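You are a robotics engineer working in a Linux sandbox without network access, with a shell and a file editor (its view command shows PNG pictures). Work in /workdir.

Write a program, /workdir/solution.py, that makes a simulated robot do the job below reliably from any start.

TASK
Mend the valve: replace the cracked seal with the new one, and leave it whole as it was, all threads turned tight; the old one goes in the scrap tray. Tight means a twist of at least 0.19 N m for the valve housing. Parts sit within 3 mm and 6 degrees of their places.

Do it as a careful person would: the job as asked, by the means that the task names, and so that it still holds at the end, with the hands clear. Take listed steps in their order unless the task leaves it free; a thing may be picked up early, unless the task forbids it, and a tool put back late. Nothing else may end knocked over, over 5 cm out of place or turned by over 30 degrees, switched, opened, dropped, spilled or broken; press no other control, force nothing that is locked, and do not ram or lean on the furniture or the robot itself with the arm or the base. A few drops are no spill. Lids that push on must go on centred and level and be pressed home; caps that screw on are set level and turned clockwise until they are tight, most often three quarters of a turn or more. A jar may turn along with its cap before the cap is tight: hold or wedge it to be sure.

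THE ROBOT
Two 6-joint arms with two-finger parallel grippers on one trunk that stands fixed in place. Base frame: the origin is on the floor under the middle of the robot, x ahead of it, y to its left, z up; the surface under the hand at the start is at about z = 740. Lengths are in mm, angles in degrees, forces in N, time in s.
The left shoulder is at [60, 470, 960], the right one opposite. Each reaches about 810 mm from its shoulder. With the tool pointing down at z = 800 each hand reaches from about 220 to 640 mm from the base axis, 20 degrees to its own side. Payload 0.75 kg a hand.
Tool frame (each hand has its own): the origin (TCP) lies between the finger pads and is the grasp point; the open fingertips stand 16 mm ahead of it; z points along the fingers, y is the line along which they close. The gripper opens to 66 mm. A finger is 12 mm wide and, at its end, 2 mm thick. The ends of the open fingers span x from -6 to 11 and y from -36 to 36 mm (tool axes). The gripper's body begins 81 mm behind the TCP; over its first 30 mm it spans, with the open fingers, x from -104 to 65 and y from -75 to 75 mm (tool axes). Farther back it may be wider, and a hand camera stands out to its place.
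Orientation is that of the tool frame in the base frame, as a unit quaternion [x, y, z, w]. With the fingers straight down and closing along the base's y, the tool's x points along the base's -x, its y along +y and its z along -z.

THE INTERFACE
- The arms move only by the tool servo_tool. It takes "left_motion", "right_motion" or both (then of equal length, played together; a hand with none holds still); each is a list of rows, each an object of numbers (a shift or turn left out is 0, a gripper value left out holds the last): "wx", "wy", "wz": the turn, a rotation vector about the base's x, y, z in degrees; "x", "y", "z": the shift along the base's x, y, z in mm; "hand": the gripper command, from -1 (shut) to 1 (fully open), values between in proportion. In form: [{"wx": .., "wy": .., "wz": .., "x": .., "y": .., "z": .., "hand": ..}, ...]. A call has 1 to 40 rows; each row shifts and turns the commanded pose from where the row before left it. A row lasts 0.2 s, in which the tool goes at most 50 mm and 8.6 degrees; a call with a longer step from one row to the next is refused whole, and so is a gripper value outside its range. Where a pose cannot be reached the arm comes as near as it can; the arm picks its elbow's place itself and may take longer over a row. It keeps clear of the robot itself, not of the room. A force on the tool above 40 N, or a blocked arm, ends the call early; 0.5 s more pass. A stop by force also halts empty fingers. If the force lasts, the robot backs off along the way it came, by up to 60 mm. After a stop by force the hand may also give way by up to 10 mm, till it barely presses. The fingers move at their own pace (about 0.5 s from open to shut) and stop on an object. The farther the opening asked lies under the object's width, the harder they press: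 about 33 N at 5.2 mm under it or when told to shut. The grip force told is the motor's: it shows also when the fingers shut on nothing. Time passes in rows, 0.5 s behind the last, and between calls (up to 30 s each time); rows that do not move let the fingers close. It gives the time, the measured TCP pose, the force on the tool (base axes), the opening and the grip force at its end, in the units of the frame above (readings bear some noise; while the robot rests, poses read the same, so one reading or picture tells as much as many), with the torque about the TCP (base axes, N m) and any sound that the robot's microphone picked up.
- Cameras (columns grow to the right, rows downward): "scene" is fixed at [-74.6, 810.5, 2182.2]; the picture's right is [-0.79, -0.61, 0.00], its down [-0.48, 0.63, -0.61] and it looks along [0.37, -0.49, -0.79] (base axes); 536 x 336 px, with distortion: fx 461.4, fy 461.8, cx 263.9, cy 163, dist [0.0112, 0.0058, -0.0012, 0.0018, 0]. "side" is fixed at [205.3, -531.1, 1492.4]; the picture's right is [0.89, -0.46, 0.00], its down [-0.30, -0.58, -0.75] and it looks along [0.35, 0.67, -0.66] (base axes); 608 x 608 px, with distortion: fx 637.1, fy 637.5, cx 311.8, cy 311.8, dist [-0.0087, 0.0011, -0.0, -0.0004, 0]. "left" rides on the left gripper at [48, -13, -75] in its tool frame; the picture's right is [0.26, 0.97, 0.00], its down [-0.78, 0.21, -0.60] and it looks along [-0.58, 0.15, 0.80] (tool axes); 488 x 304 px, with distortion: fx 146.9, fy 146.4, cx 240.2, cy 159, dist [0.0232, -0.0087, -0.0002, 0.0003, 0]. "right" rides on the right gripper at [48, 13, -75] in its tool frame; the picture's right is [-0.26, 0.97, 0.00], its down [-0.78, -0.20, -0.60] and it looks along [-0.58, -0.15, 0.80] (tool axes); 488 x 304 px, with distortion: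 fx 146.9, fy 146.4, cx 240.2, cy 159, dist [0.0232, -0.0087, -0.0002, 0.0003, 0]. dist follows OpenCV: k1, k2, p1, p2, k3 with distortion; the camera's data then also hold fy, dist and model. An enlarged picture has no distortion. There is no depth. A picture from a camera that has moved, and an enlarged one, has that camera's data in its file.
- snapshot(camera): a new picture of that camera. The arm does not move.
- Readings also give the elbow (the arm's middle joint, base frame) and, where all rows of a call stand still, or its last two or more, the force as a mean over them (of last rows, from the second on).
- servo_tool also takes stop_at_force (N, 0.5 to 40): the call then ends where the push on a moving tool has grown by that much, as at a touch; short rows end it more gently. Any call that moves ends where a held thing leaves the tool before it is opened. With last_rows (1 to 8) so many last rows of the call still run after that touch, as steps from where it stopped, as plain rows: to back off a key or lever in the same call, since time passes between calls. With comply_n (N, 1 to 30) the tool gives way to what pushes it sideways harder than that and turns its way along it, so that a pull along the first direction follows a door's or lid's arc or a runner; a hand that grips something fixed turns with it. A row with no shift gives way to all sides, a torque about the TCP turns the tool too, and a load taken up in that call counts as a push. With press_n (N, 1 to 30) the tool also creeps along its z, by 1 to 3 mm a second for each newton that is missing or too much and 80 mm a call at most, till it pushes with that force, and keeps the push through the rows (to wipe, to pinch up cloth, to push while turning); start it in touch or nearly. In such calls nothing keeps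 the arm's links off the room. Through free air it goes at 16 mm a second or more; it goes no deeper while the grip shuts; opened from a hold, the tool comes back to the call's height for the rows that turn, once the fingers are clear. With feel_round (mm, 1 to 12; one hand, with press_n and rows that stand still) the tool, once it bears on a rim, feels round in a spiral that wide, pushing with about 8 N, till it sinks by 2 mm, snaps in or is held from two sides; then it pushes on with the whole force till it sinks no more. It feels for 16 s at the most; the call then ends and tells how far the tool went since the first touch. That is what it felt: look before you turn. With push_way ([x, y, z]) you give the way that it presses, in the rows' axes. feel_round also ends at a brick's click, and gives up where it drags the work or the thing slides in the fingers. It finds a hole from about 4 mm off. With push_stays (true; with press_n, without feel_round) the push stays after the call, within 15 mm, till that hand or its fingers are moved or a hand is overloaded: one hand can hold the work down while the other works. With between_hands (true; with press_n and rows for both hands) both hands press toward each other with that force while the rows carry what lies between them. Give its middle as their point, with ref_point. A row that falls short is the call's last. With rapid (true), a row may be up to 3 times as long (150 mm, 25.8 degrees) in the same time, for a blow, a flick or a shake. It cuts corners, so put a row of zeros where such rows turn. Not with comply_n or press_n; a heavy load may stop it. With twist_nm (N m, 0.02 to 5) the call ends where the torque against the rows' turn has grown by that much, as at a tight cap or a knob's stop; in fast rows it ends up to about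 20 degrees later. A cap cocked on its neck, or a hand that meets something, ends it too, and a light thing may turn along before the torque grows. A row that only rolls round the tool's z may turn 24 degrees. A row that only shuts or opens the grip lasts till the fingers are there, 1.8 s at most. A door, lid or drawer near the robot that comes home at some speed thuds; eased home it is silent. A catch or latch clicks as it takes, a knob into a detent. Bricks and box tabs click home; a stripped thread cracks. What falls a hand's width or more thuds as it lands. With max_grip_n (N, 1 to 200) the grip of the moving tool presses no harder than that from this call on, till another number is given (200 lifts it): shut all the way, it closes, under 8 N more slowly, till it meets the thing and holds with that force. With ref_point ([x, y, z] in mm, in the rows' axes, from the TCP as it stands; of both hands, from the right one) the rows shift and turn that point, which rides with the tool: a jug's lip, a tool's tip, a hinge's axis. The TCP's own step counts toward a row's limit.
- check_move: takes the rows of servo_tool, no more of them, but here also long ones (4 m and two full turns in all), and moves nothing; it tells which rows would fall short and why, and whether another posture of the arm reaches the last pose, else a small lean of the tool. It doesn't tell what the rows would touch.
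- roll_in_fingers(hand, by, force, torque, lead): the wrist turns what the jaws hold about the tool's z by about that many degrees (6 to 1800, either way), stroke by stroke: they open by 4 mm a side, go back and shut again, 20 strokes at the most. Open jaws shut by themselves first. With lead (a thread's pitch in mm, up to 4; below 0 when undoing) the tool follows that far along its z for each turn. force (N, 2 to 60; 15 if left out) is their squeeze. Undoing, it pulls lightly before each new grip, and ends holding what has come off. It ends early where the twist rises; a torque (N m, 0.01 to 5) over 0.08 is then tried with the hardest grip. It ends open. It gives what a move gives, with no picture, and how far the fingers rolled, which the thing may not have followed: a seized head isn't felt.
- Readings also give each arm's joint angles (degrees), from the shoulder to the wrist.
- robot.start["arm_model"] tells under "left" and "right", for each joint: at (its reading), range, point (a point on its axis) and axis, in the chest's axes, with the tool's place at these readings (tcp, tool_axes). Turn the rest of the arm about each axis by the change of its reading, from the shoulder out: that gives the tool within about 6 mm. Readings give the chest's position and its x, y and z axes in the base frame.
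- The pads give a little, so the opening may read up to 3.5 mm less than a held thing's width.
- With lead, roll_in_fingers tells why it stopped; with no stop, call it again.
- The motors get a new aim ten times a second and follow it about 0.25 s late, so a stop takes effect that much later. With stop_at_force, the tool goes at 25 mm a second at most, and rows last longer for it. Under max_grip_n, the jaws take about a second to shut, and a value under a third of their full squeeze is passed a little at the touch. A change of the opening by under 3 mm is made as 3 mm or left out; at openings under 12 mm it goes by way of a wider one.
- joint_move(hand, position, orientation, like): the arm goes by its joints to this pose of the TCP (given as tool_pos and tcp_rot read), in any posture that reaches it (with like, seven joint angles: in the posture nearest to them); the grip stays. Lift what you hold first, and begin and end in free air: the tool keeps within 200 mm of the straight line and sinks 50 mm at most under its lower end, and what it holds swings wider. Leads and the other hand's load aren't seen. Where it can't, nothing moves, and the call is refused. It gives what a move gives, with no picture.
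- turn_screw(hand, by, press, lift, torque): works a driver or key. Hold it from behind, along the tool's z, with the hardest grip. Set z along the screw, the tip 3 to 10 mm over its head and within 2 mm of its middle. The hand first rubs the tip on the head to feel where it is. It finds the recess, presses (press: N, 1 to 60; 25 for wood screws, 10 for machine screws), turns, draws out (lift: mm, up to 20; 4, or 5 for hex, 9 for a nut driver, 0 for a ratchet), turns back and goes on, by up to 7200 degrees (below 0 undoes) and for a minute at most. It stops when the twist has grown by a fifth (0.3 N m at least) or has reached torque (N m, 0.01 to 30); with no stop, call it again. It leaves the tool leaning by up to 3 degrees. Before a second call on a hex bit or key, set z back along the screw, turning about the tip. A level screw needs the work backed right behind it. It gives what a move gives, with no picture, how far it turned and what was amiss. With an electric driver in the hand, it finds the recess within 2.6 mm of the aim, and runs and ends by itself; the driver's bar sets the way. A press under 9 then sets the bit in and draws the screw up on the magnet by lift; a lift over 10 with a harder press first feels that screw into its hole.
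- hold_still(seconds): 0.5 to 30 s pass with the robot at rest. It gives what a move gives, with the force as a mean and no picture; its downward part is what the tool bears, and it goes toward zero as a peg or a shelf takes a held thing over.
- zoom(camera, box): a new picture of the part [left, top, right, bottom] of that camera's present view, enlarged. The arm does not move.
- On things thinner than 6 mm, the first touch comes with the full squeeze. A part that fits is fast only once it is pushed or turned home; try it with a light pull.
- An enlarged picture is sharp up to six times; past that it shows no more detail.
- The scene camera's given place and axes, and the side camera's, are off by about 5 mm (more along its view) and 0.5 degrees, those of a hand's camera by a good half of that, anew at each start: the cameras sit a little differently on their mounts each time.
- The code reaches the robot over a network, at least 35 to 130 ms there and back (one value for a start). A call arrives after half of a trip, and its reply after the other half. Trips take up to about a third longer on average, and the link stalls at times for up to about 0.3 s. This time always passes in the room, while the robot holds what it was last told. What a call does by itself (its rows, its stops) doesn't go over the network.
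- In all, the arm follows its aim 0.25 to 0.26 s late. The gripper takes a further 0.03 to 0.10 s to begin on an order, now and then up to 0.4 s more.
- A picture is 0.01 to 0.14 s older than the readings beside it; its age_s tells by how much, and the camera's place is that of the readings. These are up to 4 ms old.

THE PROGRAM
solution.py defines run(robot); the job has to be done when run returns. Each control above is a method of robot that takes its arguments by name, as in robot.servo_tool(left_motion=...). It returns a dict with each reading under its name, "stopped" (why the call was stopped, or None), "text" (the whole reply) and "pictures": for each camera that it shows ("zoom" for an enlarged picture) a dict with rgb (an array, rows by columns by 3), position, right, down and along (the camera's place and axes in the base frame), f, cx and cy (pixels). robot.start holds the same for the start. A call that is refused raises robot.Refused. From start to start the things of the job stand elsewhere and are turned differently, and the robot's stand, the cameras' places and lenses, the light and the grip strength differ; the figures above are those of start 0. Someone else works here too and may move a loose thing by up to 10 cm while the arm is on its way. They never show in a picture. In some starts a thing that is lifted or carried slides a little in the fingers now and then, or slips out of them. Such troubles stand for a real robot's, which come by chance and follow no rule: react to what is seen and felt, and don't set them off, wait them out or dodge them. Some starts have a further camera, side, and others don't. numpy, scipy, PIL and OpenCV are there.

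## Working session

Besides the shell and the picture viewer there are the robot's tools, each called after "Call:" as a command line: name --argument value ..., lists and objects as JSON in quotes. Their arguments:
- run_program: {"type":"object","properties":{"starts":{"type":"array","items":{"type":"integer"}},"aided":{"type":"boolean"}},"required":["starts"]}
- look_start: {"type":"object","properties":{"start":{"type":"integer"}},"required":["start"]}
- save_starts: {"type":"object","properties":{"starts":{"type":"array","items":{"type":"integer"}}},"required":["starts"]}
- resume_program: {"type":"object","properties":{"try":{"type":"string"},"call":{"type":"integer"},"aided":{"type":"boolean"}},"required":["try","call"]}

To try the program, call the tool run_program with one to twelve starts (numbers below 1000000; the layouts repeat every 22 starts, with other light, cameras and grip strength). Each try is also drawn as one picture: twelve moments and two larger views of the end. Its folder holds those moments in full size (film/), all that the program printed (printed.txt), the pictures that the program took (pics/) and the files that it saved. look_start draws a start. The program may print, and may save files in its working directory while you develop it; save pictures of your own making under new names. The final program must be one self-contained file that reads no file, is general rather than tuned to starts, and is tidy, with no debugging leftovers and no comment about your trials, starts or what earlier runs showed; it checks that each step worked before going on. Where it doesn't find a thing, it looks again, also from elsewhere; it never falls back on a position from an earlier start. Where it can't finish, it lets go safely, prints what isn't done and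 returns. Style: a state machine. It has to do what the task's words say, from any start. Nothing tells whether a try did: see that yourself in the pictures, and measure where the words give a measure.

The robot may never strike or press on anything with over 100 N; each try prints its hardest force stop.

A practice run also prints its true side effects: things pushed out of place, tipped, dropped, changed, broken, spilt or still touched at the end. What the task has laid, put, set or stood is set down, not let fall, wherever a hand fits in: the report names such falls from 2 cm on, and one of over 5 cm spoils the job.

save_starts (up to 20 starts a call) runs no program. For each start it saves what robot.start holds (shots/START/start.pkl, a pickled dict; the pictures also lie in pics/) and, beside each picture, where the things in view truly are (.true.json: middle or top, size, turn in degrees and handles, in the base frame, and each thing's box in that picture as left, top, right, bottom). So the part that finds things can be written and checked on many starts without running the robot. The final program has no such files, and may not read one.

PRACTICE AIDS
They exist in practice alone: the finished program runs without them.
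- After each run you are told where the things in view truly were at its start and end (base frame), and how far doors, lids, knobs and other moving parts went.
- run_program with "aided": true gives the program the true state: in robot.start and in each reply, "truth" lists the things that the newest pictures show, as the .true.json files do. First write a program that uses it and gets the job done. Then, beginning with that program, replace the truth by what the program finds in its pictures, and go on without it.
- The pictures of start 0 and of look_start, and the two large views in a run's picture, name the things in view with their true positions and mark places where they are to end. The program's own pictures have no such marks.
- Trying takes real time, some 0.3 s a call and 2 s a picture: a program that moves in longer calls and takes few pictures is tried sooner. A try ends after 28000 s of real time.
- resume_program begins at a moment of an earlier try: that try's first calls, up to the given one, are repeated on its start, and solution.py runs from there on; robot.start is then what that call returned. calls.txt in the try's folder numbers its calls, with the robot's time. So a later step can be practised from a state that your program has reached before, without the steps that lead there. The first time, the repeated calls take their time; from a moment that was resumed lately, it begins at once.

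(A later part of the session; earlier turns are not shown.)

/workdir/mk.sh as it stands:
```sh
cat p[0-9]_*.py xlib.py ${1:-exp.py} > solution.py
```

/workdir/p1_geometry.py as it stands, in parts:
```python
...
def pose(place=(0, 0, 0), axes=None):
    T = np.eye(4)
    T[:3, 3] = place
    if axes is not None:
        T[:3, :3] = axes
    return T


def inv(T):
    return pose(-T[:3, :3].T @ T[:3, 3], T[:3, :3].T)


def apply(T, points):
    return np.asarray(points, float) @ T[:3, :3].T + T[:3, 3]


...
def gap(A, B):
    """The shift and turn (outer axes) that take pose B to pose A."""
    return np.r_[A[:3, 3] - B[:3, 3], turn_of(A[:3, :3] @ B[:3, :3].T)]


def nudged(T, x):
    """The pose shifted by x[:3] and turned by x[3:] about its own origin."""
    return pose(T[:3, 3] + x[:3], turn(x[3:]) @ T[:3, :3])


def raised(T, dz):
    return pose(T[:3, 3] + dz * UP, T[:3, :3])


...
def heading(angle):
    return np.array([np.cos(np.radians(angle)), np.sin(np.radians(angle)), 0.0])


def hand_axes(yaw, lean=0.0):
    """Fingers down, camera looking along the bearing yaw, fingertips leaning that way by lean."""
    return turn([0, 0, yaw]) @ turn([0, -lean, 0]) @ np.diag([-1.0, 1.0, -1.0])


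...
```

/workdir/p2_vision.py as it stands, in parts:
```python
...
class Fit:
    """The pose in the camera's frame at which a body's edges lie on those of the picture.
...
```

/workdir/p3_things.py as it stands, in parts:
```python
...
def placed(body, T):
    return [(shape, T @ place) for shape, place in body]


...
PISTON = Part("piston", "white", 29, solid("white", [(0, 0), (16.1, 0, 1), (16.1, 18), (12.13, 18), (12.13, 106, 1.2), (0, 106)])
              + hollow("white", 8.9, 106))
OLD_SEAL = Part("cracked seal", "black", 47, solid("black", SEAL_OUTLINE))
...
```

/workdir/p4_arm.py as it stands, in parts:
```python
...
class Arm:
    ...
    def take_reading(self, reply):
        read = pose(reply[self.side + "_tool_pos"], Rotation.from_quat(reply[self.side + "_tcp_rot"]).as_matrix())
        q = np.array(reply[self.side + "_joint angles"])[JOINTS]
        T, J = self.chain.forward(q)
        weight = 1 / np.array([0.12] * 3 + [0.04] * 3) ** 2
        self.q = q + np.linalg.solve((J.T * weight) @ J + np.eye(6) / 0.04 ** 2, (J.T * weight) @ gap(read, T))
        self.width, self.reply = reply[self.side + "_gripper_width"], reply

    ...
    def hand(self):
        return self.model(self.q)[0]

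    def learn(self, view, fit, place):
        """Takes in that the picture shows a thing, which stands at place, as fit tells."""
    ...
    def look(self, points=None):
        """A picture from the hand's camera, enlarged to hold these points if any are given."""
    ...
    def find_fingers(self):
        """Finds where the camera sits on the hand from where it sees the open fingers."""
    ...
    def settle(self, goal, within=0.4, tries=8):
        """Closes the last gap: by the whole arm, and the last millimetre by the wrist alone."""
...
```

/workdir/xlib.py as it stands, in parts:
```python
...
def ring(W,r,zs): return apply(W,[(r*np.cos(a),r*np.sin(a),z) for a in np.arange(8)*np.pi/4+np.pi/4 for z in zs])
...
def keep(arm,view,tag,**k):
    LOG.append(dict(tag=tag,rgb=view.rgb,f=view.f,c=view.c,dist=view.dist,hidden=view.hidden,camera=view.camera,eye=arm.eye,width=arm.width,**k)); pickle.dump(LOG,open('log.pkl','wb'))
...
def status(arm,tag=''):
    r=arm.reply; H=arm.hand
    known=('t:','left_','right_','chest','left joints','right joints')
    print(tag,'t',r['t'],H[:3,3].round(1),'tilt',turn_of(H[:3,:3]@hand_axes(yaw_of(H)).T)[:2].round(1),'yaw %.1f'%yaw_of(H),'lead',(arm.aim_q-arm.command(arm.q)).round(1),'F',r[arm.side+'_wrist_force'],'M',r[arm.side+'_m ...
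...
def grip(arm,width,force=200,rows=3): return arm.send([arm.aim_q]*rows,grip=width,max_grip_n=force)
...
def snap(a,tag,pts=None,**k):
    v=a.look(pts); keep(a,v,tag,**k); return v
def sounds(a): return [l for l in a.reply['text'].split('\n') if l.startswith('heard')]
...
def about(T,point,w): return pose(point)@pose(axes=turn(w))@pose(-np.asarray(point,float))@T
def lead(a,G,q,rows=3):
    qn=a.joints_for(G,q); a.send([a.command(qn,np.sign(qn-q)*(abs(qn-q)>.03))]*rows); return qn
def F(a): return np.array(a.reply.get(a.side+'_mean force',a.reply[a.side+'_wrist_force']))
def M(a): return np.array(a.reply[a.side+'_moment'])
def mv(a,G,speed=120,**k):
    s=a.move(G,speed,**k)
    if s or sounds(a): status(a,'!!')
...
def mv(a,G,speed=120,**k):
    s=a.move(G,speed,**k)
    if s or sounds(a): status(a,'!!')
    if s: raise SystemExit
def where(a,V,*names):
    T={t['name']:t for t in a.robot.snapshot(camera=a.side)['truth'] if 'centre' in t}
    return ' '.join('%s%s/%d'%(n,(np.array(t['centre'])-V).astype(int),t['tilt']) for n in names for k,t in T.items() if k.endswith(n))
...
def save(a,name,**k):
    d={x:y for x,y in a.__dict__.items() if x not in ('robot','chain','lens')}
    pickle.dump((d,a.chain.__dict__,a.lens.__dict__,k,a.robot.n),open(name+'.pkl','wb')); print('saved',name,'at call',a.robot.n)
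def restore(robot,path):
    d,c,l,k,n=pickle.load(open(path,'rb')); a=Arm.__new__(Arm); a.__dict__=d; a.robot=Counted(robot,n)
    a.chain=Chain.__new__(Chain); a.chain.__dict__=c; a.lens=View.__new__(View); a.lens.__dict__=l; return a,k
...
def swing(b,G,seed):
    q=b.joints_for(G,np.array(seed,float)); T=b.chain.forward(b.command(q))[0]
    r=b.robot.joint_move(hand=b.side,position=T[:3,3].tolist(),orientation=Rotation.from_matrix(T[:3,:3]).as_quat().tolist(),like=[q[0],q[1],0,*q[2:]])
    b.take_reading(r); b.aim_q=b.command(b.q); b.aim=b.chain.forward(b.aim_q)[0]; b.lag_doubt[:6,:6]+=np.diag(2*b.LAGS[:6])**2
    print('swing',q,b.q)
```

```bash
cd /workdir && cat xlib.py exp.py showlog.py
```

```text
import pickle
np.set_printoptions(precision=2,suppress=True,linewidth=200)
def ring(W,r,zs): return apply(W,[(r*np.cos(a),r*np.sin(a),z) for a in np.arange(8)*np.pi/4+np.pi/4 for z in zs])
def valve_body(parts): return BASE+placed(PISTON.body,pose([0,0,29]))+[(s,raised(T,p.seat)) for p in parts for s,T in p.body]
LOG=[]
def keep(arm,view,tag,**k):
    LOG.append(dict(tag=tag,rgb=view.rgb,f=view.f,c=view.c,dist=view.dist,hidden=view.hidden,camera=view.camera,eye=arm.eye,width=arm.width,**k)); pickle.dump(LOG,open('log.pkl','wb'))
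def see_valve(arm,W,parts,wide=False,others=(),extra=None,tag='valve',quiet=False):
    pts=np.vstack([ring(W,95 if not wide else 125,[0]),ring(W,25,[165])]+([extra] if extra is not None else []))
    view=arm.look(pts); h0=arm.hand
    fit=Fit(view,valve_body(parts),inv(view.camera)@W,[20,20,20,5,5,5] if wide else [5,5,5,1.5,1.5,1.5],others,(35,25,16,10,6,4,3) if wide else (10,6,4,3))
    if fit.share>.5: arm.learn(view,fit,W)
    if not quiet: print('  see share %.2f n %d corr'%(fit.share,fit.count),gap(arm.hand,h0))
    keep(arm,view,tag,T=fit.T,W=W,parts=[p.name for p in parts])
    return view,fit
def status(arm,tag=''):
    r=arm.reply; H=arm.hand
    known=('t:','left_','right_','chest','left joints','right joints')
    print(tag,'t',r['t'],H[:3,3].round(1),'tilt',turn_of(H[:3,:3]@hand_axes(yaw_of(H)).T)[:2].round(1),'yaw %.1f'%yaw_of(H),'lead',(arm.aim_q-arm.command(arm.q)).round(1),'F',r[arm.side+'_wrist_force'],'M',r[arm.side+'_moment'],'w',arm.width,r[arm.side+'_finger_force'],r['stopped'] or '',[l for l in r['text'].split('\n') if not l.startswith(known)] or '')
def truth(r,*names): print('  truth',[(t['name'],t['centre'],t['yaw'],t['tilt']) for t in r.get('truth',[]) if any(n in t['name'] for n in names) and 'centre' in t])
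def tr(arm,*names): truth(arm.robot.snapshot(camera=arm.side),*names)
def grip(arm,width,force=200,rows=3): return arm.send([arm.aim_q]*rows,grip=width,max_grip_n=force)
def begin(robot):
    V=[t for t in robot.start['truth'] if t['name']=='valve housing'][0]['centre']; W=pose([V[0],V[1],740]); V=W[:3,3]
    a=Arm(robot,'left'); parts=[HOUSING,LID,FUNNEL]
    a.move(pose(V+[-50,0,220],hand_axes(0))); a.find_fingers(); see_valve(a,W,parts,True,quiet=True)
    for off,yaw,lean in (([-90,90,130],-40,0),([-80,-50,160],30,15),([0,0,190],0,0)):
        a.move(pose(V+off,hand_axes(yaw,lean))); see_valve(a,W,parts,quiet=True)
    return a,W,V
def snap(a,tag,pts=None,**k):
    v=a.look(pts); keep(a,v,tag,**k); return v
def sounds(a): return [l for l in a.reply['text'].split('\n') if l.startswith('heard')]
def zs(a,*names):
    T={t['name']:t for t in a.robot.snapshot(camera=a.side)['truth']}
    return [(n.split()[-1],T[n]['centre'][2],T[n]['tilt']) for n in names if n in T]
def rise(a,names=(('overflow funnel',884),('valve piston',822),('housing lid',845))):
    T={t['name']:t for t in a.robot.snapshot(camera=a.side)['truth'] if 'centre' in t}
    return ' '.join('%d/%d'%(T[n]['centre'][2]-z0,T[n]['tilt']) if n in T else '-' for n,z0 in names)
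def about(T,point,w): return pose(point)@pose(axes=turn(w))@pose(-np.asarray(point,float))@T
def lead(a,G,q,rows=3):
    qn=a.joints_for(G,q); a.send([a.command(qn,np.sign(qn-q)*(abs(qn-q)>.03))]*rows); return qn
def F(a): return np.array(a.reply.get(a.side+'_mean force',a.reply[a.side+'_wrist_force']))
def M(a): return np.array(a.reply[a.side+'_moment'])
def mv(a,G,speed=120,**k):
    s=a.move(G,speed,**k)
    if s or sounds(a): status(a,'!!')
def park(a,V,P,h,tag,r=45,top=40):
    at=lambda off,yaw=0: pose(V+off,hand_axes(yaw)); P=np.array(P,float)
    z=a.hand[2,3]-740
    snap(a,tag+'_held',apply(a.hand,ring(HERE,r,[-15,h+3])),W=pose(V))
    mv(a,at(P+[0,0,z])); mv(a,at(P+[0,0,h+10])); mv(a,at(P+[0,0,h-3]),20,free=False); pass
    grip(a,66); mv(a,at(P+[0,0,top+25]),50); snap(a,tag,ring(pose(V+P),r-5,[0,top]),P=V+P)
    mv(a,at(P+[45,0,top+20]),50); snap(a,tag,ring(pose(V+P),r-5,[0,top]),P=V+P)
    mv(a,at(P+[0,0,175]))
def mv(a,G,speed=120,**k):
    s=a.move(G,speed,**k)
    if s or sounds(a): status(a,'!!')
    if s: raise SystemExit
def where(a,V,*names):
    T={t['name']:t for t in a.robot.snapshot(camera=a.side)['truth'] if 'centre' in t}
    return ' '.join('%s%s/%d'%(n,(np.array(t['centre'])-V).astype(int),t['tilt']) for n in names for k,t in T.items() if k.endswith(n))
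def off_funnel(a,W,V):
    at=lambda off,yaw=0: pose(V+off,hand_axes(yaw))
    a.settle(at([0,0,175])); see_valve(a,W,[HOUSING,LID,FUNNEL],quiet=True); a.settle(at([0,0,175]))
    a.move(at([0,0,148]),30); grip(a,0,200)
    q=a.q; H=a.hand
    for z in np.arange(1,40,1.0):
        q=lead(a,raised(about(H,V+[0,0,135],[3,0,0]),z),q,2)
        if sounds(a): break
    mv(a,at([0,0,175]),30,free=False); mv(a,at([0,0,185]))
    print('funnel',z,where(a,V,'funnel','piston','lid'))
    park(a,V,[-150,130,0],23,'funnel')
def off_lid(a,W,V):
    at=lambda off,yaw=0: pose(V+off,hand_axes(yaw))
    mv(a,at([0,0,170])); see_valve(a,W,[HOUSING,LID],quiet=True); a.settle(at([0,0,125]))
    mv(a,at([0,0,104]),30); a.settle(at([0,0,104])); grip(a,0)
    q=a.q; H=a.hand
    for z in np.arange(3,61,3.0): q=lead(a,raised(H,z),q,1)
    print(where(a,V,'lid','piston'))
    park(a,V,[-50,150,0],8,'lid',top=18)
def twist(a,at,q,w0,w1,n,hold=2,**k):
    qs=[q]
    for w in np.linspace(w0,w1,n+1)[1:]: qs.append(a.joints_for(at(w),qs[-1]))
    way=np.array([0,0,0,0,0,np.sign(qs[-1][5]-q[5])])
    a.send([a.command(x,way) for x in qs[1:]+[qs[-1]]*hold],**k); return qs[-1]
class Counted:
    def __init__(s,robot,n=0): s.r=robot; s.n=n; s.start=robot.start; s.Refused=robot.Refused
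    def __getattr__(s,k):
        if k.startswith('__') or k=='r': raise AttributeError(k)
        f=getattr(s.r,k)
        def g(*a,**kw):
            s.n+=1; return f(*a,**kw)
        return g
def save(a,name,**k):
    d={x:y for x,y in a.__dict__.items() if x not in ('robot','chain','lens')}
    pickle.dump((d,a.chain.__dict__,a.lens.__dict__,k,a.robot.n),open(name+'.pkl','wb')); print('saved',name,'at call',a.robot.n)
def restore(robot,path):
    d,c,l,k,n=pickle.load(open(path,'rb')); a=Arm.__new__(Arm); a.__dict__=d; a.robot=Counted(robot,n)
    a.chain=Chain.__new__(Chain); a.chain.__dict__=c; a.lens=View.__new__(View); a.lens.__dict__=l; return a,k
def rise_to(a,G,step=3):
    q=a.q; H=a.hand; n=int((G[2,3]-H[2,3])/step)+1; qs=[q]
    for z in np.linspace(H[2,3],G[2,3],n+1)[1:]: qs.append(a.joints_for(raised(G,z-G[2,3]),qs[-1]))
    for i in range(1,n+1,10):
        if a.follow(qs[i:i+10],free=False) or sounds(a): status(a,'!!')
def T_of(a,V):
    return {t['name']:np.array(t['centre'])-V for t in a.robot.snapshot(camera=a.side)['truth'] if 'centre' in t}
def unhook(a,V):
    H=a.hand
    for d in ((0,-2),(2,0),(0,2),(-2,0),(0,-3),(3,0),(0,3),(-3,0)):
        if T_of(a,V).get('valve piston',[0,0,82])[2]<84: break
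        a.move(pose(H[:3,3]+[*d,0],H[:3,:3]),20,free=False); print('   wiggle',d)
    a.settle(H)
def draw_off(a,V,z1,name,step=10):
    at=lambda off,yaw=0: pose(V+off,hand_axes(yaw))
    z=a.hand[2,3]-740; out=[]
    while z<z1:
        z+=step; rise_to(a,at([0,0,z]),2); T=T_of(a,V); p=T.get('valve piston',[0,0,82])
        out.append('%d:%d'%(z,p[2]-82))
        if p[2]>83: print(name,'HOOKED',z,p,T.get(name)); unhook(a,V)
    print(name,' '.join(out),where(a,V,name,'piston'))
def survey(a,W,V,tag,top=140):
    at=lambda off,yaw=0: pose(V+off,hand_axes(yaw))
    for off,yaw,lean in (([-80,60,70],-35,20),([-60,-60,90],40,15),([-20,0,150],0,0)):
        mv(a,at([off[0],off[1],170],yaw)); mv(a,pose(V+off,hand_axes(yaw,lean))); snap(a,tag,np.vstack([ring(W,88,[0]),ring(W,15,[top])]),W=W); snap(a,tag+'_z',ring(W,35,[26,70]),W=W); mv(a,at([off[0],off[1],170],yaw))
    mv(a,at([0,0,170]))
SENT=[]
_send=Arm.send
def _logged(self,aims,grip=None,**k):
    s=_send(self,aims,grip,**k)
    SENT.append(dict(side=self.side,q=self.q,aim=self.aim_q,J=self.chain.forward(self.q)[1],F=F(self),F1=np.array(self.reply[self.side+'_wrist_force']),M=M(self),stopped=s,cmd=self.command(self.q))); pickle.dump(SENT,open('sent.pkl','wb'))
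    return s
Arm.send=_logged
def fresh(robot,n,side):
    robot.start=pickle.load(open('/workdir/shots/%d/start.pkl'%n,'rb')); return Arm(robot,side)
def swing(b,G,seed):
    q=b.joints_for(G,np.array(seed,float)); T=b.chain.forward(b.command(q))[0]
    r=b.robot.joint_move(hand=b.side,position=T[:3,3].tolist(),orientation=Rotation.from_matrix(T[:3,:3]).as_quat().tolist(),like=[q[0],q[1],0,*q[2:]])
    b.take_reading(r); b.aim_q=b.command(b.q); b.aim=b.chain.forward(b.aim_q)[0]; b.lag_doubt[:6,:6]+=np.diag(2*b.LAGS[:6])**2
    print('swing',q,b.q)
def run(robot):
    a,k=restore(robot,'/workdir/runs/038_start1/mid.pkl'); b,k=restore(robot,'/workdir/runs/038_start1/midb.pkl'); b.robot=a.robot; T=k['T']; P=a.hand[:3,3]
    body=PISTON.body+placed(OLD_SEAL.body,pose([0,0,18]))
    S=apply(T,[0,0,20]); d=heading(55); print(b.q)
    swing(b,pose(S-110*d,hand_axes(55,80)),[55,20,70,0,-20,0]); mv(b,pose(S-90*d,hand_axes(55,80))); print(b.find_fingers())
    for back in (70,35,30):
        mv(b,pose(S-back*d,hand_axes(55,80)))
        v=b.look(ring(T,30,[-5,75])); f=Fit(v,body,inv(v.camera)@T,[15,15,15,4,4,.01],(),(45,35,25,16,10,6,4,3)); keep(b,v,'right'); h=b.hand
        if f.share>.5: b.learn(v,f,T)
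        print(f.share,gap(b.hand,h))
    G=pose(S+3*d,hand_axes(55,80)); mv(b,G,30); b.settle(G); grip(b,0,20,8); status(b); snap(b,'right',ring(T,30,[-5,75]))
    q=b.q; H=b.hand
    for z in np.arange(3,44,3.0):
        q=lead(b,raised(H,z),q,3); s=sounds(b); print(z,gap(b.hand,H).round(1)[:3],where(b,P,'cracked seal','piston'),F(b).round(),np.round(b.reply['left_wrist_force']),s or '')
    snap(b,'right',ring(T,30,[-5,75]))
from dev import *
d=sys.argv[1] if len(sys.argv)>1 and sys.argv[1]!='-' else sorted(glob.glob('runs/*'))[-1]
L=pickle.load(open(d+'/log.pkl','rb'))
idx=eval(sys.argv[2]) if len(sys.argv)>2 else range(len(L))
idx=list(range(len(L)))[idx] if isinstance(idx,slice) else list(idx)
print(len(L),[(i,L[i]['tag']) for i in idx])
sheet([L[i]['rgb'] for i in idx],3,'pics/a.png',1,['%d %s'%(i,L[i]['tag']) for i in idx])
```

```bash
cd /workdir && cat runs/039_start1/printed.txt | cut -c1-260 | tail -22; cat > exp.py <<'EOF'
def run(robot):
    a,k=restore(robot,'/workdir/runs/038_start1/mid.pkl'); b,k=restore(robot,'/workdir/runs/038_start1/midb.pkl'); b.robot=a.robot; T=k['T']; P=a.hand[:3,3]
    body=PISTON.body+placed(OLD_SEAL.body,pose([0,0,18]))
    S=apply(T,[0,0,20]); d=heading(55)
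    swing(b,pose(S-110*d,hand_axes(55,80)),[55,20,70,0,-20,0]); mv(b,pose(S-90*d,hand_axes(55,80))); print(b.find_fingers())
    for back in (70,35,30):
        mv(b,pose(S-back*d,hand_axes(55,80)))
        v=b.look(ring(T,30,[-5,75])); f=Fit(v,body,inv(v.camera)@T,[15,15,15,4,4,.01],(),(45,35,25,16,10,6,4,3)); keep(b,v,'right'); h=b.hand
        if f.share>.5: b.learn(v,f,T)
    G=pose(S+3*d,hand_axes(55,80)); mv(b,G,30); b.settle(G); grip(b,0,200,8); status(b); snap(b,'right',ring(T,30,[-5,75]))
    save(a,'twoa',T=T); save(b,'twob',T=T)
    q=b.q; H=b.hand; A=a.hand
    for z in np.arange(6,130,6.0):
        q=lead(b,raised(H,z),q,3); s=sounds(b); a.take_reading(b.reply)
        print(z,gap(b.hand,H).round(1),gap(a.hand,A).round(1)[:3],where(b,P,'cracked seal','piston'),F(b).round(),np.round(b.reply['left_wrist_force']),s or '',b.reply['stopped'] or '')
        if z%24==0 or s: snap(b,'right%d'%z,ring(T,30,[-5,75]))
        if s or b.reply['stopped']: break
    snap(b,'right',ring(T,30,[-5,75]))
EOF
sh mk.sh
```

```text
[ 37.77 -12.91 120.99   2.9   51.9   -4.09]
swing [ 55.41  23.53 137.09   0.45 -60.58  -0.2 ] [ 56.22  25.47 136.4    2.99 -61.24  -1.26]
True
0.30952380952380953 [0. 0. 0. 0. 0. 0.]
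0.4669260700389105 [0. 0. 0. 0. 0. 0.]
0.4728682170542636 [0. 0. 0. 0. 0. 0.]
 t 647.7 [401.4  22.1 886.2] tilt [ 65.6 -45.7] yaw 55.2 lead [-0.  -0.1  0.1  0.2 -0.1 -0.1] F [-1.4, 0.0, 0.1] M [0.19, -0.16, -0.05] w 47.0 19.4  
3.0 [-0.2 -0.1  0.1] cracked seal[  0  -1 -50]/1 piston[  0  -1 -18]/1 [ 5.  6. -6.] [-1.  1. -0.] 
6.0 [-0.3 -0.3  0.1] cracked seal[  0  -1 -50]/1 piston[  0  -1 -18]/1 [ 6.  8. -9.] [-0.  1. -0.] 
9.0 [-0.6 -0.5  0.1] cracked seal[  0  -1 -50]/1 piston[  0  -1 -18]/1 [  8.  10. -11.] [-1.  1.  0.] 
12.0 [-1.  -1.   0.1] cracked seal[  0  -2 -50]/1 piston[  0  -2 -17]/1 [  9.  12. -12.] [-1. -0.  0.] 
15.0 [-1.2 -1.4  0.3] cracked seal[  0  -2 -50]/1 piston[  0  -2 -17]/1 [  7.  12. -14.] [-1. -1.  2.] 
18.0 [-1.7 -1.9  0.5] cracked seal[  0  -3 -50]/1 piston[ -1  -2 -17]/1 [  9.  13. -15.] [ 0. -2.  2.] 
21.0 [-2.  -2.3  0.7] cracked seal[ -1  -3 -49]/1 piston[ -1  -3 -17]/1 [  3.   5. -15.] [ 0. -1.  3.] 
24.0 [-2.  -2.2  1.1] cracked seal[ -1  -3 -49]/1 piston[ -1  -3 -16]/1 [  7.  11. -17.] [ 0. -2.  4.] 
27.0 [-2.1 -2.4  1.5] cracked seal[ -1  -3 -48]/1 piston[ -1  -3 -16]/1 [  9.  12. -21.] [ 0. -4.  4.] 
30.0 [-2.3 -2.8  2.1] cracked seal[ -1  -4 -48]/2 piston[ -1  -3 -15]/1 [  8.  13. -22.] [ 1. -4.  4.] 
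33.0 [-2.5 -3.2  2.5] cracked seal[ -1  -4 -47]/2 piston[ -1  -3 -15]/1 [  9.  14. -24.] [ 1. -4.  6.] 
36.0 [-2.5 -3.4  3. ] cracked seal[ -1  -4 -47]/2 piston[ -1  -4 -14]/1 [ 10.  15. -26.] [ 2. -5.  5.] 
39.0 [-2.8 -3.7  3.3] cracked seal[ -1  -4 -47]/2 piston[ -2  -4 -14]/1 [  9.  12. -26.] [ 3. -5.  6.] 
42.0 [-2.8 -3.9  3.8] cracked seal[ -1  -5 -46]/2 piston[ -2  -4 -14]/1 [  9.  14. -27.] [ 2. -5.  5.] 
```

Call:
resume_program --try "038_start1" --call 378 --aided true

```text
start 1: the program ran to its end; ended at 660 s after 43 calls; force stops 1, the hardest at 40 N; side effects: fv worn is still touched; fv piston is still touched; picture: runs/040_start1/film.png
truly, at the start (base frame, mm): valve piston middle [520.0, 310.0, 822.0], turned -90.0 degrees; new seal middle [532.0, 38.0, 762.0], turned -80.0 degrees; valve housing middle [520.0, 310.0, 804.0], turned -90.0 degrees; housing lid middle [520.0, 310.0, 845.0], turned -90.0 degrees; overflow funnel middle [520.0, 310.0, 884.0], turned -90.0 degrees; cracked seal middle [520.0, 310.0, 789.0], turned -90.0 degrees; scrap top [520.0, -180.0, 744.0], turned -90.0 degrees; seal stand middle [532.0, 38.0, 753.0], turned -80.0 degrees; scrap tray middle [520.0, -180.0, 752.0], turned -90.0 degrees
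truly, at the end (base frame, mm): valve piston middle [397.0, 15.0, 926.0], turned -138.0 degrees; new seal middle [532.0, 38.0, 762.0], turned -80.0 degrees; backing collar middle [320.0, 348.0, 748.0], turned -92.0 degrees; valve float middle [573.0, 460.0, 752.0], turned -92.0 degrees; valve housing middle [422.0, 571.0, 778.0], turned -27.0 degrees; housing lid middle [471.0, 459.0, 749.0], turned -90.0 degrees; overflow funnel middle [372.0, 439.0, 759.0], turned -90.0 degrees; cracked seal middle [398.0, 13.0, 894.0], turned -138.0 degrees; scrap top [520.0, -180.0, 744.0], turned -90.0 degrees; seal stand middle [532.0, 38.0, 753.0], turned -80.0 degrees; scrap tray middle [520.0, -180.0, 752.0], turned -90.0 degrees; leaflet middle [760.0, 78.0, 873.0], turned -92.0 degrees
swing [ 55.41  23.53 137.09   0.45 -60.58  -0.2 ] [ 56.46  25.61 136.41   3.48 -61.39  -1.32]
True
 t 647.4 [402.8  21.9 888.1] tilt [ 65.6 -46.2] yaw 54.8 lead [-0.  -0.   0.1 -0.2  0.1  0.1] F [0.5, 0.8, 0.1] M [-0.34, 0.18, 0.07] w 47.4 29.0  
saved twoa at call 398
saved twob at call 398
6.0 [-0.2 -0.3  0.  -0.4  0.3 -0. ] [ 0.2 -0.9  2.5] cracked seal[  1  -2 -50]/2 piston[  0  -2 -17]/2 [  8.  10. -12.] [-1.  1.  0.]  
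12.0 [-1.1 -1.1  0.3 -1.   0.7 -0. ] [-0.7 -1.6  2.5] cracked seal[  0  -3 -50]/2 piston[  0  -2 -17]/2 [  8.  11. -15.] [-1.  0.  2.]  
18.0 [-1.7 -1.8  0.5 -1.4  1.   0. ] [-1.2 -2.2  3.1] cracked seal[  0  -4 -50]/2 piston[  0  -3 -17]/2 [  9.  14. -18.] [-1. -1.  2.]  
24.0 [-2.7 -3.2  1.  -2.1  1.4  0.1] [-1.9 -2.9  3.6] cracked seal[  0  -5 -49]/2 piston[ -1  -4 -16]/3 [ 10.  15. -21.] [ 1. -2.  4.]  
30.0 [-2.9 -3.7  1.9 -2.7  1.9  0. ] [-2.5 -3.3  4.1] cracked seal[  0  -6 -48]/3 piston[ -1  -4 -16]/3 [  5.   8. -23.] [ 0. -3.  6.]  
36.0 [-2.8 -3.9  2.5 -2.8  2.   0. ] [-2.4 -3.5  4.5] cracked seal[  0  -6 -48]/3 piston[ -1  -4 -15]/3 [  8.  13. -27.] [ 1. -4.  5.]  
42.0 [-3.  -4.2  2.7 -3.3  2.3  0. ] [-2.6 -3.6  5.1] cracked seal[ -1  -6 -47]/3 piston[ -1  -5 -15]/3 [  7.  10. -29.] [ 1. -3.  5.]  
48.0 [-3.3 -4.5  3.4 -3.9  2.8  0.1] [-2.7 -3.7  5.5] cracked seal[ -1  -6 -47]/3 piston[ -2  -5 -14]/3 [  7.   9. -33.] [ 1. -3.  7.]  
54.0 [-3.  -4.3  3.7 -4.2  3.   0. ] [-2.5 -3.8  5.8] cracked seal[  0  -6 -46]/3 piston[ -1  -5 -14]/3 [  8.  11. -37.] [ 1. -5.  5.]  
60.0 [-3.5 -4.2  3.8 -4.4  3.3  0.1] [-2.6 -3.7  6. ] cracked seal[ -1  -6 -46]/3 piston[ -2  -4 -14]/3 [-1.  1.  2.] [-11.  16.  -6.]  stopped in row 2 (right hand): the force on the tool passed its limit at 40 N (the readings are from after the stop); the commanded pose is now the measured one
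```

```bash
cd /workdir && for r in 029 030 031 032 033 034 035 036 037; do echo "== $r"; cat runs/${r}_*/printed.txt | cut -c1-200 | tail -24; done; ls runs/033_start1
```

```text
== 029
== 030
seal t 565.1 [521.  309.3 786.5] tilt [-0.2 -0.3] yaw -0.1 lead [ 0.   0.2  0.  -0.1  0.1  0.1] F [-5.5, 1.3, 2.9] M [-0.03, -0.33, -0.03] w 48.8 28.9  
saved grip at call 348
0 [0. 0. 0. 0. 0. 0.] cracked seal[ 0 -1 49]/1 piston[ 0 -1 82]/0 [-2.73  0.84  3.84] [-0.03 -0.33 -0.03] 48.8 
2 [-0.6  0.6  0.2  1.8 -0.1  0.1] cracked seal[ 0 -1 50]/1 piston[-1 -1 82]/1 [-15.85   7.03   7.  ] [-0.24 -0.15 -0.02] 48.8 
4 [-0.4  0.1  0.8  4.1  0.1 -0. ] cracked seal[ 0 -1 50]/4 piston[-1 -3 83]/4 [-16.04   7.21   8.66] [-0.28 -0.13 -0.04] 48.8 
6 [-0.3 -0.2  1.4  5.9  0.1 -0.2] cracked seal[ 0 -2 51]/5 piston[ 0 -5 83]/6 [-16.53   7.76   8.81] [-0.35 -0.08 -0.06] 48.8 
8 [-0.3 -0.5  2.   8.1  0.  -0.1] cracked seal[ 0 -2 52]/8 piston[ 0 -6 84]/8 [-17.33   8.31   9.78] [-0.35 -0.14 -0.06] 48.8 
10 [-0.1 -0.6  2.9 10.   0.  -0.3] cracked seal[ 0 -2 52]/9 piston[ 0 -7 84]/10 [-18.36   8.56  10.13] [-0.41 -0.11 -0.09] 48.8 
2.0 [-0.3 -0.7  3.3 10.1  0.2 -0.1] cracked seal[ 0 -2 52]/9 piston[ 0 -7 84]/10 [-3.4   1.99 -1.78] [ 0.08 -0.03 -0.01] 48.8 
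3.0 [-0.2 -0.6  3.5 10.   0.2 -0.1] cracked seal[ 0 -2 52]/9 piston[ 0 -7 85]/10 [-0.76  0.5  -3.18] [-0.06 -0.28 -0.08] 48.8 
4.0 [-0.3 -1.   3.4 10.   0.2 -0.1] cracked seal[ 0 -2 53]/9 piston[ 0 -7 85]/10 [ 3.06 -1.23 -2.95] [ 0.06 -0.11 -0.03] 48.8 
5.0 [-0.3 -1.   3.4 10.   0.2 -0.1] cracked seal[ 0 -2 53]/9 piston[ 0 -7 85]/10 [ 8.03 -3.06 -3.77] [ 0.03 -0.15 -0.02] 48.8 
6.0 [-0.4 -1.   3.6 10.   0.3 -0.1] cracked seal[ 0 -2 53]/9 piston[ 0 -7 85]/10 [ 8.44 -3.07 -4.43] [-0.06 -0.29 -0.05] 48.8 
7.0 [-0.7 -1.   3.7 10.   0.3 -0.1] cracked seal[ 0 -2 53]/9 piston[ 0 -7 85]/10 [ 5.31 -2.22 -5.39] [-0.13 -0.33 -0.08] 48.8 
8.0 [-0.8 -0.8  4.2  9.9  0.4 -0.1] cracked seal[ 0 -2 53]/9 piston[-1 -7 86]/10 [ 0.88  0.01 -6.33] [-0.24 -0.36 -0.04] 48.8 
9.0 [-0.9 -0.9  4.7 10.   0.4 -0.1] cracked seal[-1 -2 54]/9 piston[-1 -8 86]/10 [ 3.01 -0.58 -5.98] [-0.24 -0.27 -0.03] 48.8 
10.0 [-0.5 -1.2  6.8 10.2  0.5 -0.1] cracked seal[ 0 -3 56]/10 piston[ 0 -8 88]/10 [-6.63  3.09 -5.23] [-0.05 -0.16 -0.05] 48.8 
11.0 [-0.  -1.4  7.3 10.1  0.4 -0.1] cracked seal[ 0 -3 56]/10 piston[ 0 -8 89]/10 [-0.18  0.44 -5.34] [-0.07 -0.21 -0.03] 48.8 
12.0 [ 0.1 -1.4  7.6 10.1  0.4 -0.1] cracked seal[ 0 -3 57]/9 piston[ 0 -8 89]/10 [ 4.47 -2.16 -5.65] [-0.06 -0.22 -0.04] 48.8 
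13.0 [ 0.1 -1.3  8.1 10.1  0.4 -0. ] cracked seal[ 0 -3 57]/10 piston[ 0 -8 89]/10 [ 2.86 -0.83 -6.69] [-0.11 -0.31 -0.09] 48.8 
== 031
5 [-0.1 -0.1  1.2  4.9] cracked seal[ 0 -2 50]/4 piston[ 0 -4 83]/5 [-16.   7.   8.] [-0.33 -0.17 -0.03] 48.8 
8 [-0.1 -0.2  2.1  8.1] cracked seal[ 0 -2 52]/8 piston[ 0 -6 84]/8 [-16.   8.   8.] [-0.35 -0.16 -0.07] 48.8 
10 [ 0.1 -0.7  2.7 10.2] cracked seal[ 0 -2 52]/10 piston[ 0 -8 84]/10 [-17.   8.   9.] [-0.38 -0.13 -0.07] 48.8 
12 [-0.  -0.9  3.3 12. ] cracked seal[ 0 -2 53]/11 piston[ 0 -8 85]/11 [-14.   8.   9.] [-0.5  -0.08 -0.03] 48.8 
14 [-0.  -0.9  4.1 13.8] cracked seal[ 0 -3 53]/13 piston[ 0 -9 85]/12 [-17.   9.   9.] [-0.49 -0.12 -0.03] 48.8 
16 [ 0.2 -1.   4.6 16.1] cracked seal[ 0 -3 54]/15 piston[  0 -10  86]/12 [-18.   9.  10.] [-0.49 -0.14 -0.03] 48.8 
18 [-0.1 -1.3  5.  18.1] cracked seal[ 0 -3 55]/17 piston[  0 -10  86]/13 [-17.  10.   9.] [-0.49 -0.12 -0.07] 48.8 
20 [ 0.2 -1.6  5.5 20.1] cracked seal[ 0 -3 55]/19 piston[  0 -11  86]/14 [-17.  10.  10.] [-0.45 -0.04 -0.02] 48.8 
2.0 [ 0.  -1.7  5.8 20.1] cracked seal[ 0 -3 55]/19 piston[  0 -11  86]/14 [-1.  2. -3.] [-0.12 -0.3  -0.09] 48.8 
4.0 [-0.2 -1.8  6.3 20.1] cracked seal[ 0 -4 56]/19 piston[  0 -11  87]/14 [-4.  3. -6.] [-0.16 -0.34 -0.15] 48.8 
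6.0 [-0.5 -1.9  6.9 20.2] cracked seal[ 0 -4 56]/19 piston[  0 -11  87]/14 [-1.  2. -7.] [-0.18 -0.36 -0.1 ] 48.8 
8.0 [-0.7 -1.9  7.5 20.2] cracked seal[ 0 -4 57]/19 piston[  0 -11  88]/14 [-2.  2. -7.] [-0.2  -0.39 -0.14] 48.8 
10.0 [-0.9 -2.4  9.1 20.2] cracked seal[-1 -4 59]/19 piston[ -1 -12  90]/14 [-4.  3. -7.] [-0.18 -0.4  -0.1 ] 48.8 
12.0 [-1.  -2.3 10.6 20.3] cracked seal[-1 -4 60]/19 piston[ -1 -12  91]/14 [-3.  2. -7.] [-0.13 -0.31 -0.13] 48.8 
14.0 [-1.1 -2.4 11.3 20.3] cracked seal[-1 -4 61]/19 piston[ -1 -12  92]/14 [-3.  2. -8.] [-0.18 -0.34 -0.07] 48.8 
16.0 [-1.3 -2.5 12.2 20.3] cracked seal[-1 -4 61]/19 piston[ -1 -12  93]/14 [ 1.  0. -9.] [-0.2  -0.33 -0.1 ] 48.8 
18.0 [-1.3 -2.4 13.3 20.4] cracked seal[-1 -4 62]/19 piston[ -2 -12  94]/14 [ 0.  0. -9.] [-0.19 -0.37 -0.16] 48.8 
20.0 [-1.3 -2.4 16.3 20.3] cracked seal[-1 -4 66]/19 piston[ -1 -12  97]/14 [ 9. -4. -7.] [-0.11 -0.28 -0.12] 48.8 
22.0 [-1.5 -2.5 17.7 20.4] cracked seal[-1 -4 67]/19 piston[ -2 -12  98]/14 [ 7. -4. -8.] [-0.11 -0.28 -0.11] 48.8 
== 032
4.0 [ 0.7 -0.  -3.3] cracked seal[ 1  0 49]/0 piston[ 1  0 82]/0 [ 4. -2.  6.] 20.2  None
7.0 [ 1.1 -0.2 -3.4] cracked seal[ 1  0 49]/1 piston[ 1  0 82]/0 [ 6. -3. 12.] 20.2  None
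10.0 [ 2.5 -0.3 -3.4] cracked seal[ 1  0 49]/1 piston[ 1  0 82]/1 [ 7. -3. 16.] 20.2  None
13.0 [ 3.7 -0.5 -3.3] cracked seal[ 1  0 50]/2 piston[ 2  0 82]/1 [11. -4. 19.] 20.5  None
16.0 [ 3.9 -0.5 -3.3] cracked seal[ 1  0 50]/2 piston[ 2  0 82]/2 [10. -4. 22.] 20.5  None
19.0 [ 4.9 -0.5 -3.2] cracked seal[ 1  0 50]/2 piston[ 3  0 82]/2 [ 9. -3. 23.] 20.6  None
22.0 [ 6.1 -0.5 -3.3] cracked seal[ 1  0 50]/3 piston[ 3  0 82]/3 [ 9. -3. 27.] 20.6  None
25.0 [ 7.5 -0.7 -2.9] cracked seal[ 1  0 50]/3 piston[ 4  0 83]/4 [10. -3. 30.] 20.6  None
28.0 [ 9.7 -0.1 -3.2] cracked seal[ 1  0 50]/2 piston[ 3  0 82]/3 [10. -3. 31.] 20.6  None
31.0 [10.2  0.1 -3.3] cracked seal[ 1  0 50]/2 piston[ 3  0 82]/3 [ 9. -3. 33.] 20.6  None
34.0 [11.  -0.1 -3.5] cracked seal[ 1  0 50]/3 piston[ 3  0 83]/3 [10. -2. 36.] 20.6  None
37.0 [13.  0. -2.] cracked seal[ 1  0 50]/4 piston[ 4  0 83]/5 [ 9. -2. 38.] 20.3  stopped in row 3 (left hand): the force on the tool passed its limit at 40 N (the readings are from after the stop); 
== 033
tube t 560.3 [520.3 309.9 844. ] tilt [-0.2 -0. ] yaw 0.3 lead [ 0.   0.  -0.  -0.   0.1 -0.1] F [-0.7, -0.1, -0.7] M [-0.05, -0.32, -0.02] w 22.9 28.9  
piston[ -1   0 155]/1 cracked seal[ -1   1 122]/1
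piston[-96 261 144]/1 cracked seal[-96 262 111]/1 housing[-98 261  38]/0
piston[-97 270 120]/1 cracked seal[-97 271  87]/1 housing[-98 261  38]/0
saved over at call 365
6.0 [ 0.1 -0.4 -6.9] cracked seal[-97 270  81]/1 piston[-97 270 114]/1 housing[-98 261  38]/0 [2. 1. 5.]  
9.0 [ 0.  -0.3 -9.5] cracked seal[-97 270  78]/1 piston[-97 270 111]/1 housing[-98 261  38]/0 [1. 1. 6.]  
12.0 [  1.3  -0.1 -10.1] cracked seal[-96 271  78]/1 piston[-96 270 111]/1 housing[-97 261  38]/0 [ 1. -0. 12.]  
15.0 [  1.2   0.1 -11.4] cracked seal[-96 271  78]/5 piston[-96 270 109]/1 housing[-97 261  38]/0 [ 3.  1. 14.]  
18.0 [  1.8   0.3 -12.8] cracked seal[-96 270  77]/9 piston[-95 270 108]/1 housing[-97 261  38]/0 [ 2. -0. 15.]  
21.0 [  2.9   0.4 -14.7] cracked seal[-96 270  77]/14 piston[-95 270 106]/2 housing[-97 261  38]/0 [ 3. -0. 18.]  
24.0 [  4.1   0.1 -15.7] cracked seal[-96 270  77]/15 piston[-94 270 105]/3 housing[-97 261  38]/0 [ 2. -1. 19.]  
27.0 [  4.6   0.  -17.1] cracked seal[-96 270  77]/17 piston[-94 269 104]/3 housing[-97 261  38]/0 [ 3. -1. 21.]  
30.0 [  5.6  -0.4 -17.8] cracked seal[-96 269  76]/16 piston[-94 269 104]/5 housing[-97 261  38]/0 [ 1. -1. 22.]  
33.0 [  6.9  -0.9 -19.5] cracked seal[-96 269  76]/17 piston[-93 269 102]/6 housing[-97 262  38]/0 [ 2. -1. 24.]  
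36.0 [  7.6  -0.8 -20.7] cracked seal[-96 269  75]/18 piston[-93 269 101]/7 housing[-97 262  38]/1 [ 3. -2. 25.]  
39.0 [  8.8  -0.4 -21.6] cracked seal[-96 271  75]/19 piston[-92 270 101]/8 housing[-96 263  39]/2 [ 2. -2. 27.]  
42.0 [ 10.2  -0.2 -22.9] cracked seal[-96 271  74]/20 piston[-92 270 100]/10 housing[-96 264  39]/3 [-0. -3. 28.]  
== 034
seal t 64.5 [367.3 130.5 759.8] tilt [-0.5  0.2] yaw -21.0 lead [ 0.1  0.2 -0.3 -0.5  0.2  1.3] F [0.6, -0.4, 0.1] M [-0.23, -0.17, -0.02] w 49.1 8.8  
new seal[-1  0 60]/0 stand[ 0  0 13]/0
new seal[ -1 105   2]/0 stand[ 0  0 13]/0
True
== 035
0.0 [400.  20. 864.] 0.0 piston[428  93 925]/1 cracked seal[429  94 893]/1
Traceback (most recent call last):
  File "solution.py", line 783, in run
    b=Arm(a.robot,'right'); S=apply(T,[0,0,20]); d=heading(55)
  File "solution.py", line 481, in __init__
    self.eye_read = self.eye = inv(self.chain.tool @ TIPS) @ View(robot.start["pictures"][side]).read
                                                                  ~~~~~~~~~~~~~~~~~~~~~~~^^^^^^
KeyError: 'right'
== 036
  File "solution.py", line 788, in run
    mv(b,pose(S-back*d,hand_axes(55,75)))
    ~~^^^^^^^^^^^^^^^^^^^^^^^^^^^^^^^^^^^
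  File "solution.py", line 700, in mv
    s=a.move(G,speed,**k)
  File "solution.py", line 619, in move
    return self.follow(self.line(goal, speed), **options)
           ~~~~~~~~~~~^^^^^^^^^^^^^^^^^^^^^^^^^^^^^^^^^^^
  File "solution.py", line 595, in follow
    stopped = self.send(aims + [aims[-1]] * 2 + [self.command(path[-1])], **options)
  File "solution.py", line 773, in _logged
    s=_send(self,aims,grip,**k)
  File "solution.py", line 581, in send
    self.take_reading(self.robot.servo_tool(**{self.side + "_motion": rows}, **options))
                      ~~~~~~~~~~~~~~~~~~~~~^^^^^^^^^^^^^^^^^^^^^^^^^^^^^^^^^^^^^^^^^^^^
  File "solution.py", line 736, in g
    s.n+=1; return f(*a,**kw)
                   ~^^^^^^^^^
           ~~~~~~~~~~~~^^
Refused: row 1 steps farther than a row can; nothing moved
== 037
 t 591.9 [ 328.  -251.5  969.9] tilt [ 14.  -14.7] yaw 40.6 lead [-0.  0. -0. -0. -0.  0.] F [-2.4, -0.3, -0.6] M [0.13, -0.25, -0.03] w 65.9 0.0  
 t 616.5 [399.9  19.6 939.6] tilt [0. 0.] yaw -45.1 lead [ 0.  -0.1 -0.3 -0.1  0.3 -0. ] F [16.5, -23.0, 5.8] M [0.28, 0.15, 0.05] w 22.9 28.6  
0.8783068783068783 [400.96  19.42 865.69] 0.7093665680878857 piston[400  20 919]/1 cracked seal[400  20 886]/1
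!! t 619.3 [ 336.4 -150.4  921.2] tilt [ 37.  -29.7] yaw 48.7 lead [0. 0. 0. 0. 0. 0.] F [4.4, 0.0, 4.0] M [-0.12, 0.25, 0.17] w 65.9 0.1  
calls.txt
film
film.png
log.pkl
over.pkl
pics
printed.txt
sent.pkl
solution.py
```

```bash
cd /workdir && cat > exp.py <<'EOF'
def yaws(a,*names):
    T={t['name']:t for t in a.robot.snapshot(camera=a.side)['truth'] if 'centre' in t}
    return ' '.join('%s%s/%d/y%d'%(n,np.array(t['centre']).astype(int),t['tilt'],t['yaw']) for n in names for k,t in T.items() if k.endswith(n))
def run(robot):
    a,k=restore(robot,'/workdir/runs/040_start1/twoa.pkl'); b,k=restore(robot,'/workdir/runs/040_start1/twob.pkl'); b.robot=a.robot; T=k['T']; P=a.hand[:3,3]
    a.take_reading(b.reply)
    A=a.hand; q=a.q
    print(yaws(b,'cracked seal','piston'))
    for w in (3,6,9,12):
        q=lead(a,about(A,P,[0,0,w]),q,3); print(w,gap(a.hand,A).round(1),yaws(b,'cracked seal','piston'),M(a),sounds(a))
    b.take_reading(a.reply)
    q=b.q; H=b.hand; A=a.hand
    for z in np.arange(4,40,4.0):
        q=lead(b,raised(H,z),q,3); s=sounds(b); a.take_reading(b.reply)
        print(z,gap(b.hand,H).round(1),gap(a.hand,A).round(1)[:3],yaws(b,'cracked seal','piston'),F(b).round(),np.round(b.reply['left_wrist_force']),s or '',b.reply['stopped'] or '')
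        if b.reply['stopped']: break
    snap(b,'right',ring(T,30,[-5,75]))
EOF
sh mk.sh
```

```text
(no output)
```

Call:
resume_program --try "040_start1" --call 398 --aided true

```text
start 1: the program ran to its end; ended at 664 s after 28 calls; force stops 0; side effects: fv worn is still touched; fv piston is still touched; picture: runs/041_start1/film.png
truly, at the start (base frame, mm): valve piston middle [520.0, 310.0, 822.0], turned -90.0 degrees; new seal middle [532.0, 38.0, 762.0], turned -80.0 degrees; valve housing middle [520.0, 310.0, 804.0], turned -90.0 degrees; housing lid middle [520.0, 310.0, 845.0], turned -90.0 degrees; overflow funnel middle [520.0, 310.0, 884.0], turned -90.0 degrees; cracked seal middle [520.0, 310.0, 789.0], turned -90.0 degrees; scrap top [520.0, -180.0, 744.0], turned -90.0 degrees; seal stand middle [532.0, 38.0, 753.0], turned -80.0 degrees; scrap tray middle [520.0, -180.0, 752.0], turned -90.0 degrees
truly, at the end (base frame, mm): valve piston middle [397.0, 15.0, 927.0], turned -126.0 degrees; new seal middle [532.0, 38.0, 762.0], turned -80.0 degrees; backing collar middle [320.0, 348.0, 748.0], turned -92.0 degrees; valve float middle [573.0, 460.0, 752.0], turned -92.0 degrees; valve housing middle [422.0, 571.0, 778.0], turned -27.0 degrees; housing lid middle [471.0, 459.0, 749.0], turned -90.0 degrees; overflow funnel middle [372.0, 439.0, 759.0], turned -90.0 degrees; cracked seal middle [398.0, 14.0, 895.0], turned -138.0 degrees; scrap top [520.0, -180.0, 744.0], turned -90.0 degrees; seal stand middle [532.0, 38.0, 753.0], turned -80.0 degrees; scrap tray middle [520.0, -180.0, 752.0], turned -90.0 degrees; leaflet middle [760.0, 78.0, 873.0], turned -92.0 degrees
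cracked seal[401  17 890]/2/y-138 piston[400  18 922]/2/y-138
3 [-0.3 -0.6 -0.  -0.1 -0.   2.2] cracked seal[402  17 890]/2/y-138 piston[401  17 922]/2/y-136 [-0.03 -0.03 -0.23] []
6 [-0.5 -0.7  0.1 -0.1 -0.   5.3] cracked seal[402  17 890]/2/y-138 piston[400  17 922]/2/y-133 [-0.19 -0.16 -0.24] []
9 [-0.6 -1.  -0.1 -0.1 -0.1  8. ] cracked seal[401  17 890]/2/y-138 piston[401  17 922]/2/y-130 [ 0.22  0.11 -0.2 ] []
12 [-1.2 -0.7 -0.1 -0.   0.1 10.9] cracked seal[401  17 890]/2/y-138 piston[400  18 922]/2/y-127 [ 0.27  0.06 -0.19] []
4.0 [-0.5 -0.3 -0.6 -0.3  0.2  0.1] [-0.1  0.  -0.2] cracked seal[401  17 890]/2/y-138 piston[400  17 922]/2/y-127 [  7.  10. -11.] [  9. -13.   6.]  
8.0 [-1.3 -1.  -0.7 -0.7  0.5  0.1] [-0.8 -0.5 -0.2] cracked seal[400  16 890]/2/y-138 piston[399  17 922]/2/y-127 [  8.  13. -13.] [ 2. -4.  2.]  
12.0 [-1.5 -1.3 -0.4 -1.   0.7  0.1] [-1.1 -0.7  0.2] cracked seal[400  16 890]/2/y-138 piston[399  17 922]/2/y-127 [  6.   9. -14.] [ 2. -4.  2.]  
16.0 [-2.1 -1.6  1.  -1.3  0.8  0.2] [-1.7 -1.1  1.2] cracked seal[399  16 891]/2/y-138 piston[398  16 924]/2/y-126 [  9.  14. -17.] [-10.  10.  -3.]  
20.0 [-2.3 -2.   1.7 -1.7  1.1  0.2] [-1.8 -1.3  2.1] cracked seal[399  15 892]/2/y-138 piston[398  16 924]/2/y-126 [  9.  12. -18.] [-8.  9. -2.]  
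24.0 [-2.6 -2.4  2.5 -2.2  1.5  0.2] [-2.1 -1.7  2.9] cracked seal[399  15 893]/2/y-138 piston[398  16 925]/2/y-126 [  7.  11. -20.] [-6.  6. -1.]  
28.0 [-2.7 -2.5  3.  -2.3  1.5  0.2] [-2.2 -1.7  3.5] cracked seal[399  15 893]/2/y-138 piston[398  15 926]/2/y-126 [  9.  15. -24.] [-5.  4.  1.]  
32.0 [-2.8 -3.   3.4 -2.5  1.6  0.2] [-2.4 -1.9  3.8] cracked seal[398  14 894]/3/y-138 piston[397  15 926]/2/y-126 [  9.  15. -26.] [-4.  2.  3.]  
36.0 [-2.8 -3.3  4.2 -2.8  1.8  0.2] [-2.4 -2.1  4.3] cracked seal[398  14 895]/3/y-138 piston[397  15 927]/2/y-126 [  7.  12. -26.] [-3.  2.  3.]
```

```bash
cd /workdir && cat >> xlib.py <<'EOF'
def yaws(a,*names):
    T={t['name']:t for t in a.robot.snapshot(camera=a.side)['truth'] if 'centre' in t}
    return ' '.join('%s%s/%d/y%d'%(n,np.array(t['centre']).astype(int),t['tilt'],t['yaw']) for n in names for k,t in T.items() if k.endswith(n))
EOF
cat > exp.py <<'EOF'
def run(robot):
    a,k=restore(robot,'/workdir/runs/040_start1/twoa.pkl'); b,k=restore(robot,'/workdir/runs/040_start1/twob.pkl'); b.robot=a.robot; T=k['T']; P=a.hand[:3,3]
    a.take_reading(b.reply)
    A=a.hand; q=a.q
    print(yaws(b,'cracked seal','piston'))
    for w in (4,8,12):
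        q=lead(a,about(A,P,[0,0,w]),q,3); print(w,gap(a.hand,A).round(1),yaws(b,'cracked seal','piston'),M(a),sounds(a))
    grip(a,66); print('open',yaws(b,'cracked seal','piston'),sounds(a))
    b.take_reading(a.reply)
    a.robot.hold_still(seconds=2); print('wait',yaws(b,'cracked seal','piston'))
    snap(b,'right',ring(T,30,[-5,75]))
    q=b.q; H=b.hand
    for d in ((5,0,0),(-5,0,0),(0,5,0),(0,-5,0),(0,0,8),(0,0,-8),(0,0,8),(0,0,-8)):
        q=lead(b,nudged(H,np.r_[d,0,0,0]),q,2); print(d,yaws(b,'cracked seal','piston'),sounds(b))
    snap(b,'right',ring(T,30,[-5,75]))
EOF
sh mk.sh
```

```text
(no output)
```

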